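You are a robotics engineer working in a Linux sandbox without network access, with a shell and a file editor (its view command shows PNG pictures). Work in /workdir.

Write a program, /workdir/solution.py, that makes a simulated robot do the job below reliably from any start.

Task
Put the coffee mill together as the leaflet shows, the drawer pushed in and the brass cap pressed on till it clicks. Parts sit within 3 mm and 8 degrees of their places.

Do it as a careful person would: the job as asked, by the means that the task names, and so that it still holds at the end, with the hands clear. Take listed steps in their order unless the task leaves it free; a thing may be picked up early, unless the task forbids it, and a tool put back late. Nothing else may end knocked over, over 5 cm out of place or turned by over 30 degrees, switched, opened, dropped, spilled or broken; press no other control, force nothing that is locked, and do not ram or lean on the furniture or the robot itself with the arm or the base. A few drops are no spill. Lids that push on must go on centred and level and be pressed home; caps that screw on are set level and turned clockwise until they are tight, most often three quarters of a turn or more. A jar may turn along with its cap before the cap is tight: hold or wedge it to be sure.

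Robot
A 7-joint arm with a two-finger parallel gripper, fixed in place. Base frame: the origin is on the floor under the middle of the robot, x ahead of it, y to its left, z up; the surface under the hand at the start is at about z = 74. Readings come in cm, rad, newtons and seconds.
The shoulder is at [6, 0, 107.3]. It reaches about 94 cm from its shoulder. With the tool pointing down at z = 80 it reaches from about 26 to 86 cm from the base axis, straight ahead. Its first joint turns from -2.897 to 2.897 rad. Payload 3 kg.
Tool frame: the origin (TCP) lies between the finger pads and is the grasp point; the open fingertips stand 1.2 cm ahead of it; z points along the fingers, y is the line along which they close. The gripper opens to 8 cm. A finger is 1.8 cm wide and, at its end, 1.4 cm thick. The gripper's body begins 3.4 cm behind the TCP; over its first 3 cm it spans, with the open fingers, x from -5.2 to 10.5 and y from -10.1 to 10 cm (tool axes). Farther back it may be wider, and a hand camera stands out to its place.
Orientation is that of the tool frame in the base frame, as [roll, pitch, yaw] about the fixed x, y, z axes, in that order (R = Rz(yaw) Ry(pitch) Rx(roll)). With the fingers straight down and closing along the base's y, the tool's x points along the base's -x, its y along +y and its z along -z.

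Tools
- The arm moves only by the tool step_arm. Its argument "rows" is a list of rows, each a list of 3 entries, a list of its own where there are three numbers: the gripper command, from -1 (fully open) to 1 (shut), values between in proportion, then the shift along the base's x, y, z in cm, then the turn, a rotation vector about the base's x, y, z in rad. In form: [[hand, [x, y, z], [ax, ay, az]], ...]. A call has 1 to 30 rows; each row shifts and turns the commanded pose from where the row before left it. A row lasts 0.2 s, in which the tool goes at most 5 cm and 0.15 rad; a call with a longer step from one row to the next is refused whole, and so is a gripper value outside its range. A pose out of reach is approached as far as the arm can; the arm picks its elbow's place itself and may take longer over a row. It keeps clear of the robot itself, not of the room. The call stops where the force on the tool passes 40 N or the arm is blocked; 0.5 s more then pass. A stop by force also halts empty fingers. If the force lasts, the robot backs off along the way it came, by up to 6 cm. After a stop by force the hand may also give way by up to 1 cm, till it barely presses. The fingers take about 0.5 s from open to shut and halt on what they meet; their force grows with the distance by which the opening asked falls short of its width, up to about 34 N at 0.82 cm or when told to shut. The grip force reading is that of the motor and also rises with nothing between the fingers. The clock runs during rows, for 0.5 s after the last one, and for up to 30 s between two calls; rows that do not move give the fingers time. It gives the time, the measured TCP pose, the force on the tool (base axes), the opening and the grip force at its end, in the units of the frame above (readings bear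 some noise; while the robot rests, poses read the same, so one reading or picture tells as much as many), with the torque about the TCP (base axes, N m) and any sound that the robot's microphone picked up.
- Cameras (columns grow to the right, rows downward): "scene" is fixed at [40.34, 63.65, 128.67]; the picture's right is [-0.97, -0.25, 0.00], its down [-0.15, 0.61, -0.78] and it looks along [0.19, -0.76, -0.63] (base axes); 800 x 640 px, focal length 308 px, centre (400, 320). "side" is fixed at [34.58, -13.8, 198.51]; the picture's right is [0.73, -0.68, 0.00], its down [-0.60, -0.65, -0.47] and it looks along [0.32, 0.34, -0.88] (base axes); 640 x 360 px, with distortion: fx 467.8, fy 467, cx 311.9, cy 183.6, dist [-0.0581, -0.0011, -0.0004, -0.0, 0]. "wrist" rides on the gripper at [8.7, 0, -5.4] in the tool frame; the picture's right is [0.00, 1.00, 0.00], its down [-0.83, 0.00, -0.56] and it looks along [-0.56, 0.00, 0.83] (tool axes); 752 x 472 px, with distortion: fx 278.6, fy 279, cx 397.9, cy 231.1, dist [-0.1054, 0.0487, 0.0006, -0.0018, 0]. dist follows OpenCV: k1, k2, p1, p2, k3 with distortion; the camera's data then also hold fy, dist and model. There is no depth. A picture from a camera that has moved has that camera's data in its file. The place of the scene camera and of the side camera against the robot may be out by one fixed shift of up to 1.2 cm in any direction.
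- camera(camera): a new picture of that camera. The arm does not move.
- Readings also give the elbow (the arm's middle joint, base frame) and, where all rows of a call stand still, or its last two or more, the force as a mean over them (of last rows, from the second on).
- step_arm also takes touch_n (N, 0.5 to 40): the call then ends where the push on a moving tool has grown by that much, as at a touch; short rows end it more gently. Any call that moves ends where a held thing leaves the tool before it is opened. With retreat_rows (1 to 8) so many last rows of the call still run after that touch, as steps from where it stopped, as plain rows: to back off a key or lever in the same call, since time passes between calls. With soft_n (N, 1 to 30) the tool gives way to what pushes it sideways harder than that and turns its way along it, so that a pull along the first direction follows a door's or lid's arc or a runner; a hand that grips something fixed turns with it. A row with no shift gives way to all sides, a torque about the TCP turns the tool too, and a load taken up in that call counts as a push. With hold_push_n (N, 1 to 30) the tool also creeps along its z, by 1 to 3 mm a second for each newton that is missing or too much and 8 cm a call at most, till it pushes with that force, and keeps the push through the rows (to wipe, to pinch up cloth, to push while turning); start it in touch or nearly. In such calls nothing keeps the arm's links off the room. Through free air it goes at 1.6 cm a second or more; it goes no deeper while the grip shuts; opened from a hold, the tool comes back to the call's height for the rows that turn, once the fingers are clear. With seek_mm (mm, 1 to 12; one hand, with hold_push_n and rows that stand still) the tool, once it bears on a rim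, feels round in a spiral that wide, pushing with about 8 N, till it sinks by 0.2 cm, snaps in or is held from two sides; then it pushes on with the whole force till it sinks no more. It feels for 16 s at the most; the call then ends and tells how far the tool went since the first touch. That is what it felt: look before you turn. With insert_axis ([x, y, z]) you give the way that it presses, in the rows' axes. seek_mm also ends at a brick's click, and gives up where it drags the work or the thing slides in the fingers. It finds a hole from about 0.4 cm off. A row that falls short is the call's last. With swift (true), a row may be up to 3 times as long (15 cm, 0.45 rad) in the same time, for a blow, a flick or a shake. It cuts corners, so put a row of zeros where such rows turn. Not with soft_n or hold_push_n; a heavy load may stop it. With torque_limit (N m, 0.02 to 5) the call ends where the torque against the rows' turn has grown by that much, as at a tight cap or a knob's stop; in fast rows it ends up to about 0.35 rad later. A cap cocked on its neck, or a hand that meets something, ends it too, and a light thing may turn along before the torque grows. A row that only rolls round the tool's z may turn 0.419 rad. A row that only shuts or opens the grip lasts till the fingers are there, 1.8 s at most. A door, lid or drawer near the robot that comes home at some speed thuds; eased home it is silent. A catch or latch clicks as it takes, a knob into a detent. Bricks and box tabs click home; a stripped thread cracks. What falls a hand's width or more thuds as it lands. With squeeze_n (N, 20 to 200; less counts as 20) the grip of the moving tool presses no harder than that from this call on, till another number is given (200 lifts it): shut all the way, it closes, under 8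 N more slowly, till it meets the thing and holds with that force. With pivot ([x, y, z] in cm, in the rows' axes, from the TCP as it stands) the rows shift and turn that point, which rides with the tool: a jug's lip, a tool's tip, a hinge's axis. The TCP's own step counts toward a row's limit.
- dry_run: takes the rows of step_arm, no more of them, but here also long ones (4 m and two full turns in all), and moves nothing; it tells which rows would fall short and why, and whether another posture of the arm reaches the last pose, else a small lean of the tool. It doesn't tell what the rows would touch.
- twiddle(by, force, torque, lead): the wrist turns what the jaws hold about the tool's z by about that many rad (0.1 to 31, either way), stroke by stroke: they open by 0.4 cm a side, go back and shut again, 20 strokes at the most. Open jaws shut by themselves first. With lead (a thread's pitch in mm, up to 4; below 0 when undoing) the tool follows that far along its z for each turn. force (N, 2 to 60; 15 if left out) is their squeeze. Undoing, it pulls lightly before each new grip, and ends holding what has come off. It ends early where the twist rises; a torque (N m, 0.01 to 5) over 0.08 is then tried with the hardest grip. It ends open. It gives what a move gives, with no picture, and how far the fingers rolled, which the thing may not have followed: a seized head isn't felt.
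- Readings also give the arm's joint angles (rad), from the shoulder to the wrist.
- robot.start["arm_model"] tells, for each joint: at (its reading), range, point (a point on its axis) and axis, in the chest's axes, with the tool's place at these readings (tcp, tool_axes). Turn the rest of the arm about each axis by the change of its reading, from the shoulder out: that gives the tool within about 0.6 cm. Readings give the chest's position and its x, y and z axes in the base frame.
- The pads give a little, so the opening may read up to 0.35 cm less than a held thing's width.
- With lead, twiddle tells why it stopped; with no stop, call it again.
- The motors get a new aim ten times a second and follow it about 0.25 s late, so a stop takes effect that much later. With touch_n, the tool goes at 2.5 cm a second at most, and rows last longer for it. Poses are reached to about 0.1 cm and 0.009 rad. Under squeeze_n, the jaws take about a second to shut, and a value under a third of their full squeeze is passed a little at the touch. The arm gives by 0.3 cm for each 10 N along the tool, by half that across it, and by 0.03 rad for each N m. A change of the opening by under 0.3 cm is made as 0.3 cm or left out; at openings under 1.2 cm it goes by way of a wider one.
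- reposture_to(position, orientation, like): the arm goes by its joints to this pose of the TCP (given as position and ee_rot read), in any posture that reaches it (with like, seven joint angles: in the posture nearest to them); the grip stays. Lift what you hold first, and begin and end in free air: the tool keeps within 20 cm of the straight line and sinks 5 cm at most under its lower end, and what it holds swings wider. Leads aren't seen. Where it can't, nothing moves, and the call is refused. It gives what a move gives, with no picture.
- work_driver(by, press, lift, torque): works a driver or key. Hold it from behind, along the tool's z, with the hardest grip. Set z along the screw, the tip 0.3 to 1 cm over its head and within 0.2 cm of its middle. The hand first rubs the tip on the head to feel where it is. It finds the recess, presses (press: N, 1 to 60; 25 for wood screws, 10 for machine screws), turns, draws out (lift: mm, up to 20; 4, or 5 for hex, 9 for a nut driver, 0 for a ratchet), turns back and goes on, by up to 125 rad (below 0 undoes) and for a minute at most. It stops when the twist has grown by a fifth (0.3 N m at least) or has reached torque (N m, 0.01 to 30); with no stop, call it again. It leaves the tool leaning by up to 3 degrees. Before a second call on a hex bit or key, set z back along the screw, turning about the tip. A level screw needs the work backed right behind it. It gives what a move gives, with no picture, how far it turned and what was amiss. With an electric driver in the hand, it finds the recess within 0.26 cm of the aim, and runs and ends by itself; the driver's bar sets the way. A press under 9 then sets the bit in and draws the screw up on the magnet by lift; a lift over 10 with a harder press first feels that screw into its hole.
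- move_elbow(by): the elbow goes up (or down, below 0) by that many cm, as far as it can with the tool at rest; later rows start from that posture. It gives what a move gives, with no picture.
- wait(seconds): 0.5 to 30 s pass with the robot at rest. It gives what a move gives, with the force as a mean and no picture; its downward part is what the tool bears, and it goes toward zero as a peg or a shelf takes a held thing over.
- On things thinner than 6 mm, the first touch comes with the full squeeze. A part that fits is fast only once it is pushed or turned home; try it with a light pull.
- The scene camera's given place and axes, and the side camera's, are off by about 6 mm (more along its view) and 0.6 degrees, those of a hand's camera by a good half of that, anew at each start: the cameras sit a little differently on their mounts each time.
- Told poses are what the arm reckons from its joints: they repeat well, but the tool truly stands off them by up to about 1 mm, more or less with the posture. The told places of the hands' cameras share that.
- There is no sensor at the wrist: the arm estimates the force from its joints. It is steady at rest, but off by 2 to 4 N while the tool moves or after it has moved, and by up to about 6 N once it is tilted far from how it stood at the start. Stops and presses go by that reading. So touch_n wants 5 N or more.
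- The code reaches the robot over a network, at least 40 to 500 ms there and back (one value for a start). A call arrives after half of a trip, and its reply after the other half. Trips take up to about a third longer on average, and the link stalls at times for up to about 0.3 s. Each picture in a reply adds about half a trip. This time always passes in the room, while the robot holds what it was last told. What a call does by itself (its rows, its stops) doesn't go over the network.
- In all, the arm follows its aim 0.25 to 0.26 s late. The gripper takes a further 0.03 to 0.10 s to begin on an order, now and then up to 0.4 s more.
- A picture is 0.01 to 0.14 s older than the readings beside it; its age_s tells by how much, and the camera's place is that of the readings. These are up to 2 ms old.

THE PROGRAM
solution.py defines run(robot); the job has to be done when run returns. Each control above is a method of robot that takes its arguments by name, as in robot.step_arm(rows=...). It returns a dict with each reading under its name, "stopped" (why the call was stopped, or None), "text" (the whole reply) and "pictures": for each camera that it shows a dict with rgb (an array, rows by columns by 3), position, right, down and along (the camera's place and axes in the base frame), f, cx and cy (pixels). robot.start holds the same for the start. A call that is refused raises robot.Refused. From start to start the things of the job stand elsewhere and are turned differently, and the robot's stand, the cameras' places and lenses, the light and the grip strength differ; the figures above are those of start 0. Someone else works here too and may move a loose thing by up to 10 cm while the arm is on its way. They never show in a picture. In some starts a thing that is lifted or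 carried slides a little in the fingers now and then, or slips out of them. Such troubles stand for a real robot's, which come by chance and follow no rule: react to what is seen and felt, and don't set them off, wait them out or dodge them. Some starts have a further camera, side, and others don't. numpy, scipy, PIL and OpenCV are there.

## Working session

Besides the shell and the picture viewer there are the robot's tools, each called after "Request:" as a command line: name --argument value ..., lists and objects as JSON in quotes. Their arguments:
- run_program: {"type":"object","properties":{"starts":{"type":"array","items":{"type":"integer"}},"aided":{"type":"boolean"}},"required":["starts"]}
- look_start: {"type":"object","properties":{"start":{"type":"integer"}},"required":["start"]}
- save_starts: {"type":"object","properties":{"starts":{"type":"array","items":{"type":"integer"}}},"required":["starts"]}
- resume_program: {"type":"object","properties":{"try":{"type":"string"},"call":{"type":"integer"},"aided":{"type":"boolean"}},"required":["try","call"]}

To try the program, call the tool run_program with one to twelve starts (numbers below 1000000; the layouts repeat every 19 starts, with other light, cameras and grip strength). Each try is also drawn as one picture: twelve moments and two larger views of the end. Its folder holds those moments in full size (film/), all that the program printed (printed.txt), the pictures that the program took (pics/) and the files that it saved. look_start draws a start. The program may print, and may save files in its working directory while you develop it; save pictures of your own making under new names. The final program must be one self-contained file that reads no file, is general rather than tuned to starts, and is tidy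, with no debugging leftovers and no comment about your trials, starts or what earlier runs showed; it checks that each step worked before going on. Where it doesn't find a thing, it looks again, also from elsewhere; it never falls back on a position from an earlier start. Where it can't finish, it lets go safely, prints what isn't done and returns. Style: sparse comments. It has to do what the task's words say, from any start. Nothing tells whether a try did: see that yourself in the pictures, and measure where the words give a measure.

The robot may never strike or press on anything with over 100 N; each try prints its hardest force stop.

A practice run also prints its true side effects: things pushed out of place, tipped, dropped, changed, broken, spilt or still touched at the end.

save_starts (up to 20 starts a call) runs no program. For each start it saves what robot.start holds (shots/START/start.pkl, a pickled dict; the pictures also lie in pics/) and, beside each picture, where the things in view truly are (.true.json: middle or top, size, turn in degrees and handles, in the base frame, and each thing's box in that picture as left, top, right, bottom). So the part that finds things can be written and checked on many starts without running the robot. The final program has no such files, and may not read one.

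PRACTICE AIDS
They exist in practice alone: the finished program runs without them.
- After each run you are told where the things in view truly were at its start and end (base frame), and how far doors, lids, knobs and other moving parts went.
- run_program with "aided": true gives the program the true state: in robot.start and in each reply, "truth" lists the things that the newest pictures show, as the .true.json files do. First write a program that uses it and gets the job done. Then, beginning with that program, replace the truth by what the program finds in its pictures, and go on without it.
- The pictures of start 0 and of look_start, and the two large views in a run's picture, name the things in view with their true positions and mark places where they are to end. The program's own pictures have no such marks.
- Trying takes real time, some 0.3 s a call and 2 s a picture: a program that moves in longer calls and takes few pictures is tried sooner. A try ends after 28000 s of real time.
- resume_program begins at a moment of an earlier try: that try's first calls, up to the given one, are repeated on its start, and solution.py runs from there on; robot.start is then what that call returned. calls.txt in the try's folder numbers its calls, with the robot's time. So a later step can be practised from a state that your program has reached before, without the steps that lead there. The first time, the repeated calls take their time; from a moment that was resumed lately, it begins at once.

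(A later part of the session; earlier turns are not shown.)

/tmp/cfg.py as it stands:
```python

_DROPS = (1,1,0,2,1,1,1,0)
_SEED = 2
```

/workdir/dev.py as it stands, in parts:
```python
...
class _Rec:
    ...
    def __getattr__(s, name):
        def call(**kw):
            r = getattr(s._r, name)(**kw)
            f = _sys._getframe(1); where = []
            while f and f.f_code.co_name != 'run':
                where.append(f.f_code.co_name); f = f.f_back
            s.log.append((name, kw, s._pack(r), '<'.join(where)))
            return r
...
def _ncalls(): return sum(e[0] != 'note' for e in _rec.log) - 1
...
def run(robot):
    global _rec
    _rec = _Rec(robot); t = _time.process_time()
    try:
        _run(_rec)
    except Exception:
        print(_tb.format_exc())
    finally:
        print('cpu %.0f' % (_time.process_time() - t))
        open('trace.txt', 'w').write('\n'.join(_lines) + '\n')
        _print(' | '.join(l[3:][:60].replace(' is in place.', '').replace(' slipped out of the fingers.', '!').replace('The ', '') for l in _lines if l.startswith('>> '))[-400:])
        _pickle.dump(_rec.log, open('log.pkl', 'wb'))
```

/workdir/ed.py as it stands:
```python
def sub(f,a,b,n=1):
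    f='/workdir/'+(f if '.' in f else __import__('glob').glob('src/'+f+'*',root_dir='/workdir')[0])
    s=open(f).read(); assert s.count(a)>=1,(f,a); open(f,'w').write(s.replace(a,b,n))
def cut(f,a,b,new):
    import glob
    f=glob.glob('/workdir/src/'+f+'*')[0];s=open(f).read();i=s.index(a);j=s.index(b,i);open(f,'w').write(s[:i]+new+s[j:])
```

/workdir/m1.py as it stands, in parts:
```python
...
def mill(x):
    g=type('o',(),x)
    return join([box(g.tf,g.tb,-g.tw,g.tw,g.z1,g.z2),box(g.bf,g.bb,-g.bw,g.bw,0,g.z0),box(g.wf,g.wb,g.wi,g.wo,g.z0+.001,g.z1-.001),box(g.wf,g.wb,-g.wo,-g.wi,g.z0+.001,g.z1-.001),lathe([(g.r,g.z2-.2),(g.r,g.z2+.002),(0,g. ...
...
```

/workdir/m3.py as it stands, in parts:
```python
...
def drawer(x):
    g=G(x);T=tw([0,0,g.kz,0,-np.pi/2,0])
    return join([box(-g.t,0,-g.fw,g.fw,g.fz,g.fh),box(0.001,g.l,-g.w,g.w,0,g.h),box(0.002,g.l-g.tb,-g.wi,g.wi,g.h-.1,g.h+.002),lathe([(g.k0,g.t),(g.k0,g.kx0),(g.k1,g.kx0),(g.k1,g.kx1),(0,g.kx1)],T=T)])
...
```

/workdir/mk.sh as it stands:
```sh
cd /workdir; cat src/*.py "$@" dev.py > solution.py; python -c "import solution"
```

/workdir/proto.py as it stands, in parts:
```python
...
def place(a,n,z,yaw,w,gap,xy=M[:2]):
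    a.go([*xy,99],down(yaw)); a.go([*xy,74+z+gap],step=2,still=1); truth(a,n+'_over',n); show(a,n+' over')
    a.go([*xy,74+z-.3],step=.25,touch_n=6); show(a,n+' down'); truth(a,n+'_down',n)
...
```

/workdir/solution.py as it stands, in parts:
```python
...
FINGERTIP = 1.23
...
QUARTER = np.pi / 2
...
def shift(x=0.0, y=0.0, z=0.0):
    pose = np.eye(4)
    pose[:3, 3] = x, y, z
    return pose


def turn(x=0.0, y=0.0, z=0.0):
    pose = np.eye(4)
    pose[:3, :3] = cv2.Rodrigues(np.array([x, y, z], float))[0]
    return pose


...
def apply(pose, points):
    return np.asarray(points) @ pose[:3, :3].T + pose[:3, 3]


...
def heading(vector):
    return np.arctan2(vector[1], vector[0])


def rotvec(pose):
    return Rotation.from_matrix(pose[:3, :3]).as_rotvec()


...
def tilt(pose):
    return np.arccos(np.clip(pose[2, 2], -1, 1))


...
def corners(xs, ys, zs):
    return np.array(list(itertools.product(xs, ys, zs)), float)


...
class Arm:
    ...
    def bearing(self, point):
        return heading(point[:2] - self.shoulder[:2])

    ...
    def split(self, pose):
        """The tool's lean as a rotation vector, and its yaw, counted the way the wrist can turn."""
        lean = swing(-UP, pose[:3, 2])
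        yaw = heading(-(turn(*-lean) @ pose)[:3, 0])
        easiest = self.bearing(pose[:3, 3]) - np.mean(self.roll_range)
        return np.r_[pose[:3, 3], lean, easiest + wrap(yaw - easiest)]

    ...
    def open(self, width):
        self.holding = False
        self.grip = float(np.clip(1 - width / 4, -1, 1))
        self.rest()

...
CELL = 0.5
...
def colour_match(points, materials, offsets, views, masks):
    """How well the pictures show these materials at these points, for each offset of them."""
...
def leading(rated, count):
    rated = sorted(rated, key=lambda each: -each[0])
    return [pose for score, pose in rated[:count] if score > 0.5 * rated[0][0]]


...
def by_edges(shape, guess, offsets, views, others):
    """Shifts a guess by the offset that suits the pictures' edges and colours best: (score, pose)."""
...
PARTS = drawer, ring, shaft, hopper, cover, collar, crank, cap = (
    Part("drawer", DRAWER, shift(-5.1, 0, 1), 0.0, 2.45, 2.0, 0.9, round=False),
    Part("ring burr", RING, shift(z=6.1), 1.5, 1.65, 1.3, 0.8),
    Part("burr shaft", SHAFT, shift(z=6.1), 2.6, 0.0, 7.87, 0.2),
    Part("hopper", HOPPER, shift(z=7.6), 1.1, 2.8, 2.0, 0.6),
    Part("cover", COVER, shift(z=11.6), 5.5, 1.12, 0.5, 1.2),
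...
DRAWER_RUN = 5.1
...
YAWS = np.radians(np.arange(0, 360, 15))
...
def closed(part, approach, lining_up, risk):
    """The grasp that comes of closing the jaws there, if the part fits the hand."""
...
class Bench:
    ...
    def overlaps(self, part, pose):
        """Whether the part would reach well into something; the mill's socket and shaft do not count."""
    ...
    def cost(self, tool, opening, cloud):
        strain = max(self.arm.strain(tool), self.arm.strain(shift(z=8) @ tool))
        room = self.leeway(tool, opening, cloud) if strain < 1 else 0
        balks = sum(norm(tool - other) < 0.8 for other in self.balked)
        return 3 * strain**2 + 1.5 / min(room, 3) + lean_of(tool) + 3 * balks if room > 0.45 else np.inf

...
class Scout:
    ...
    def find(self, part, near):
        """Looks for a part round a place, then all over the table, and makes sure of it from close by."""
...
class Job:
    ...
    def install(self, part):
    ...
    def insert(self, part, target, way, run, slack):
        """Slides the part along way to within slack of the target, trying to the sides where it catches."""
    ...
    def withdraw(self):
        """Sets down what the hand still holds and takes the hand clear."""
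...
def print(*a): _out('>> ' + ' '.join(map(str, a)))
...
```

Request:
run_program --starts '[1,3,8,9,14,15]' --aided true

```text
start 1: the program ran to its end; ended at 1588 s after 603 calls; force stops 0; side effects: none; picture: runs/029_start1/film.png
truly, at the start (base frame, cm): mill drawer middle [39.1, 64.2, 76.0], turned -125.0 degrees; ring burr middle [30.5, 60.3, 75.3], turned 2.0 degrees; burr shaft middle [33.7, 54.9, 79.5], turned -62.0 degrees; brass hopper middle [34.5, 33.0, 76.3], turned 174.0 degrees; copper cover middle [51.7, 24.7, 75.0], turned -66.0 degrees; black collar middle [58.9, 51.3, 74.6], turned 50.0 degrees; crank middle [69.6, 23.1, 75.5], turned 175.0 degrees; brass cap middle [59.2, 44.0, 74.9], turned -69.0 degrees
truly, at the end (base frame, cm): mill drawer middle [45.0, 46.3, 77.0], turned -45.0 degrees; ring burr middle [46.3, 47.8, 81.4], turned 14.0 degrees; burr shaft middle [46.4, 47.8, 85.6], turned -105.0 degrees; brass hopper middle [46.4, 47.8, 83.9], turned 147.0 degrees; copper cover middle [46.4, 47.8, 86.6], turned 95.0 degrees; black collar middle [46.4, 47.8, 88.3], turned 43.0 degrees; crank middle [49.0, 45.2, 90.2], turned -45.0 degrees; brass cap middle [46.4, 47.7, 91.0], turned -67.0 degrees; leaflet middle [66.1, 74.9, 87.3], turned -51.0 degrees
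drawer! | drawer | ring burr! | ring burr | burr shaft | hopper! | hopper! | hopper | cover! | cover | collar! | collar | crank! | crank | cap | coffee mill is put together. | cpu 691

start 3: the program ran to its end; ended at 1714 s after 642 calls; force stops 0; side effects: none; picture: runs/029_start3/film.png
truly, at the start (base frame, cm): mill drawer middle [54.9, 4.9, 76.0], turned -6.0 degrees; ring burr middle [45.4, -27.2, 75.3], turned 9.0 degrees; burr shaft middle [57.4, -11.0, 79.5], turned -65.0 degrees; brass hopper middle [38.5, -39.2, 76.3], turned 179.0 degrees; copper cover middle [71.7, -28.6, 75.0], turned -59.0 degrees; black collar middle [65.7, -39.6, 74.6], turned 2.0 degrees; crank middle [54.8, -58.5, 75.5], turned 47.0 degrees; brass cap middle [45.0, -40.0, 74.9], turned 100.0 degrees
truly, at the end (base frame, cm): mill drawer middle [59.5, -24.0, 77.0], turned -90.0 degrees; ring burr middle [61.5, -24.0, 81.4], turned 4.0 degrees; burr shaft middle [61.6, -24.0, 85.6], turned -90.0 degrees; brass hopper middle [61.6, -24.0, 83.9], turned -105.0 degrees; copper cover middle [61.7, -24.0, 86.6], turned -7.0 degrees; black collar middle [61.7, -24.0, 88.3], turned -3.0 degrees; crank middle [61.7, -27.6, 90.2], turned -90.0 degrees; brass cap middle [61.6, -24.1, 91.0], turned 95.0 degrees; leaflet middle [88.0, -21.7, 87.3], turned -90.0 degrees
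drawer! | drawer | ring burr! | ring burr | burr shaft | hopper! | hopper! | hopper | cover! | cover | collar! | collar | crank! | crank | cap | coffee mill is put together. | cpu 656

start 8: the program ran to its end; ended at 1631 s after 636 calls; force stops 0; side effects: none; picture: runs/029_start8/film.png
truly, at the start (base frame, cm): mill drawer middle [25.7, 63.8, 76.0], turned 133.0 degrees; ring burr middle [24.4, 74.7, 75.3], turned 20.0 degrees; burr shaft middle [44.5, 59.4, 79.5], turned -79.0 degrees; brass hopper middle [59.2, 38.4, 76.3], turned 48.0 degrees; copper cover middle [28.3, 36.2, 75.0], turned 146.0 degrees; black collar middle [60.4, 47.5, 74.6], turned -85.0 degrees; crank middle [75.6, 36.4, 75.5], turned -60.0 degrees; brass cap middle [55.8, 56.3, 74.9], turned -50.0 degrees
truly, at the end (base frame, cm): mill drawer middle [44.8, 46.2, 77.0], turned -44.0 degrees; ring burr middle [46.3, 47.8, 81.4], turned 18.0 degrees; burr shaft middle [46.3, 47.8, 85.6], turned -105.0 degrees; brass hopper middle [46.3, 47.8, 83.9], turned 24.0 degrees; copper cover middle [46.3, 47.8, 86.6], turned 70.0 degrees; black collar middle [46.4, 47.8, 88.3], turned -55.0 degrees; crank middle [48.9, 45.2, 90.2], turned -45.0 degrees; brass cap middle [46.4, 47.7, 91.0], turned -50.0 degrees; leaflet middle [63.8, 68.0, 87.3], turned -42.0 degrees
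drawer! | drawer | ring burr! | ring burr | burr shaft | hopper! | hopper! | hopper | cover! | cover | collar! | collar | crank! | crank | cap | coffee mill is put together. | cpu 768

start 9: the program ran to its end; ended at 2095 s after 719 calls; force stops 0; side effects: none; picture: runs/029_start9/film.png
truly, at the start (base frame, cm): mill drawer middle [30.2, 46.4, 76.0], turned -161.0 degrees; ring burr middle [41.4, 69.5, 75.3], turned -19.0 degrees; burr shaft middle [52.5, 54.2, 79.5], turned -76.0 degrees; brass hopper middle [72.0, 36.4, 76.3], turned -129.0 degrees; copper cover middle [69.5, 24.5, 75.0], turned 165.0 degrees; black collar middle [73.0, 12.2, 74.6], turned 23.0 degrees; crank middle [72.8, 2.0, 75.5], turned 157.0 degrees; brass cap middle [78.3, 39.9, 74.9], turned 118.0 degrees
truly, at the end (base frame, cm): mill drawer middle [55.4, 35.5, 77.0], turned -45.0 degrees; ring burr middle [56.9, 37.2, 81.4], turned -23.0 degrees; burr shaft middle [56.9, 37.1, 85.6], turned -104.0 degrees; brass hopper middle [56.9, 37.2, 83.9], turned -31.0 degrees; copper cover middle [56.9, 37.2, 86.6], turned 157.0 degrees; black collar middle [56.9, 37.2, 88.3], turned 36.0 degrees; crank middle [59.5, 34.6, 90.2], turned -44.0 degrees; brass cap middle [56.9, 37.1, 91.0], turned 108.0 degrees; leaflet middle [75.6, 64.8, 87.3], turned -43.0 degrees
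drawer! | drawer | ring burr! | ring burr | burr shaft | hopper! | hopper! | hopper | cover! | cover | collar! | collar! | collar | crank! | crank | cap | coffee mill is put together. | cpu 881

start 14: the program ran to its end; ended at 1466 s after 563 calls; force stops 0; side effects: none; picture: runs/029_start14/film.png
truly, at the start (base frame, cm): mill drawer middle [35.6, 34.0, 76.0], turned -26.0 degrees; ring burr middle [51.3, 22.9, 75.3], turned -58.0 degrees; burr shaft middle [54.8, 29.0, 79.5], turned -63.0 degrees; brass hopper middle [66.4, 22.2, 76.3], turned -99.0 degrees; copper cover middle [40.7, 18.1, 75.0], turned -109.0 degrees; black collar middle [53.9, -13.8, 74.6], turned 154.0 degrees; crank middle [68.0, 11.6, 75.5], turned 66.0 degrees; brass cap middle [48.0, -0.4, 74.9], turned -55.0 degrees
truly, at the end (base frame, cm): mill drawer middle [54.5, 11.0, 77.0], turned -90.0 degrees; ring burr middle [56.5, 10.9, 81.4], turned -59.0 degrees; burr shaft middle [56.5, 11.0, 85.6], turned -89.0 degrees; brass hopper middle [56.6, 10.9, 83.9], turned -99.0 degrees; copper cover middle [56.5, 11.0, 86.6], turned -68.0 degrees; black collar middle [56.5, 11.0, 88.3], turned 138.0 degrees; crank middle [56.5, 7.4, 90.2], turned -89.0 degrees; brass cap middle [56.5, 11.0, 91.0], turned -57.0 degrees; leaflet middle [85.8, 6.1, 87.3], turned -96.0 degrees
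drawer! | drawer | ring burr! | ring burr | burr shaft | hopper! | hopper! | hopper | cover! | cover | collar! | collar | crank! | crank | cap | coffee mill is put together. | cpu 588

start 15: the program ran to its end; ended at 1666 s after 664 calls; force stops 0; side effects: none; picture: runs/029_start15/film.png
truly, at the start (base frame, cm): mill drawer middle [52.8, 53.3, 76.0], turned 102.0 degrees; ring burr middle [72.9, 42.3, 75.3], turned 80.0 degrees; burr shaft middle [42.2, 42.2, 79.5], turned -57.0 degrees; brass hopper middle [83.6, 8.4, 76.3], turned -57.0 degrees; copper cover middle [53.3, 15.9, 75.0], turned 53.0 degrees; black collar middle [83.3, 22.1, 74.6], turned 23.0 degrees; crank middle [69.2, 30.0, 75.5], turned -60.0 degrees; brass cap middle [74.5, 21.2, 74.9], turned 8.0 degrees
truly, at the end (base frame, cm): mill drawer middle [55.5, 35.8, 77.0], turned -45.0 degrees; ring burr middle [56.9, 37.2, 81.4], turned 79.0 degrees; burr shaft middle [56.9, 37.2, 85.6], turned -44.0 degrees; brass hopper middle [56.9, 37.1, 83.9], turned 147.0 degrees; copper cover middle [57.0, 37.2, 86.6], turned 55.0 degrees; black collar middle [57.0, 37.2, 88.3], turned 24.0 degrees; crank middle [59.5, 34.6, 90.2], turned -44.0 degrees; brass cap middle [57.0, 37.1, 91.1], turned 7.0 degrees; leaflet middle [84.8, 54.3, 87.3], turned -52.0 degrees
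drawer! | drawer | ring burr! | ring burr | burr shaft | hopper! | hopper! | hopper | cover! | cover | collar! | collar | crank! | crank | cap | coffee mill is put together. | cpu 719
```

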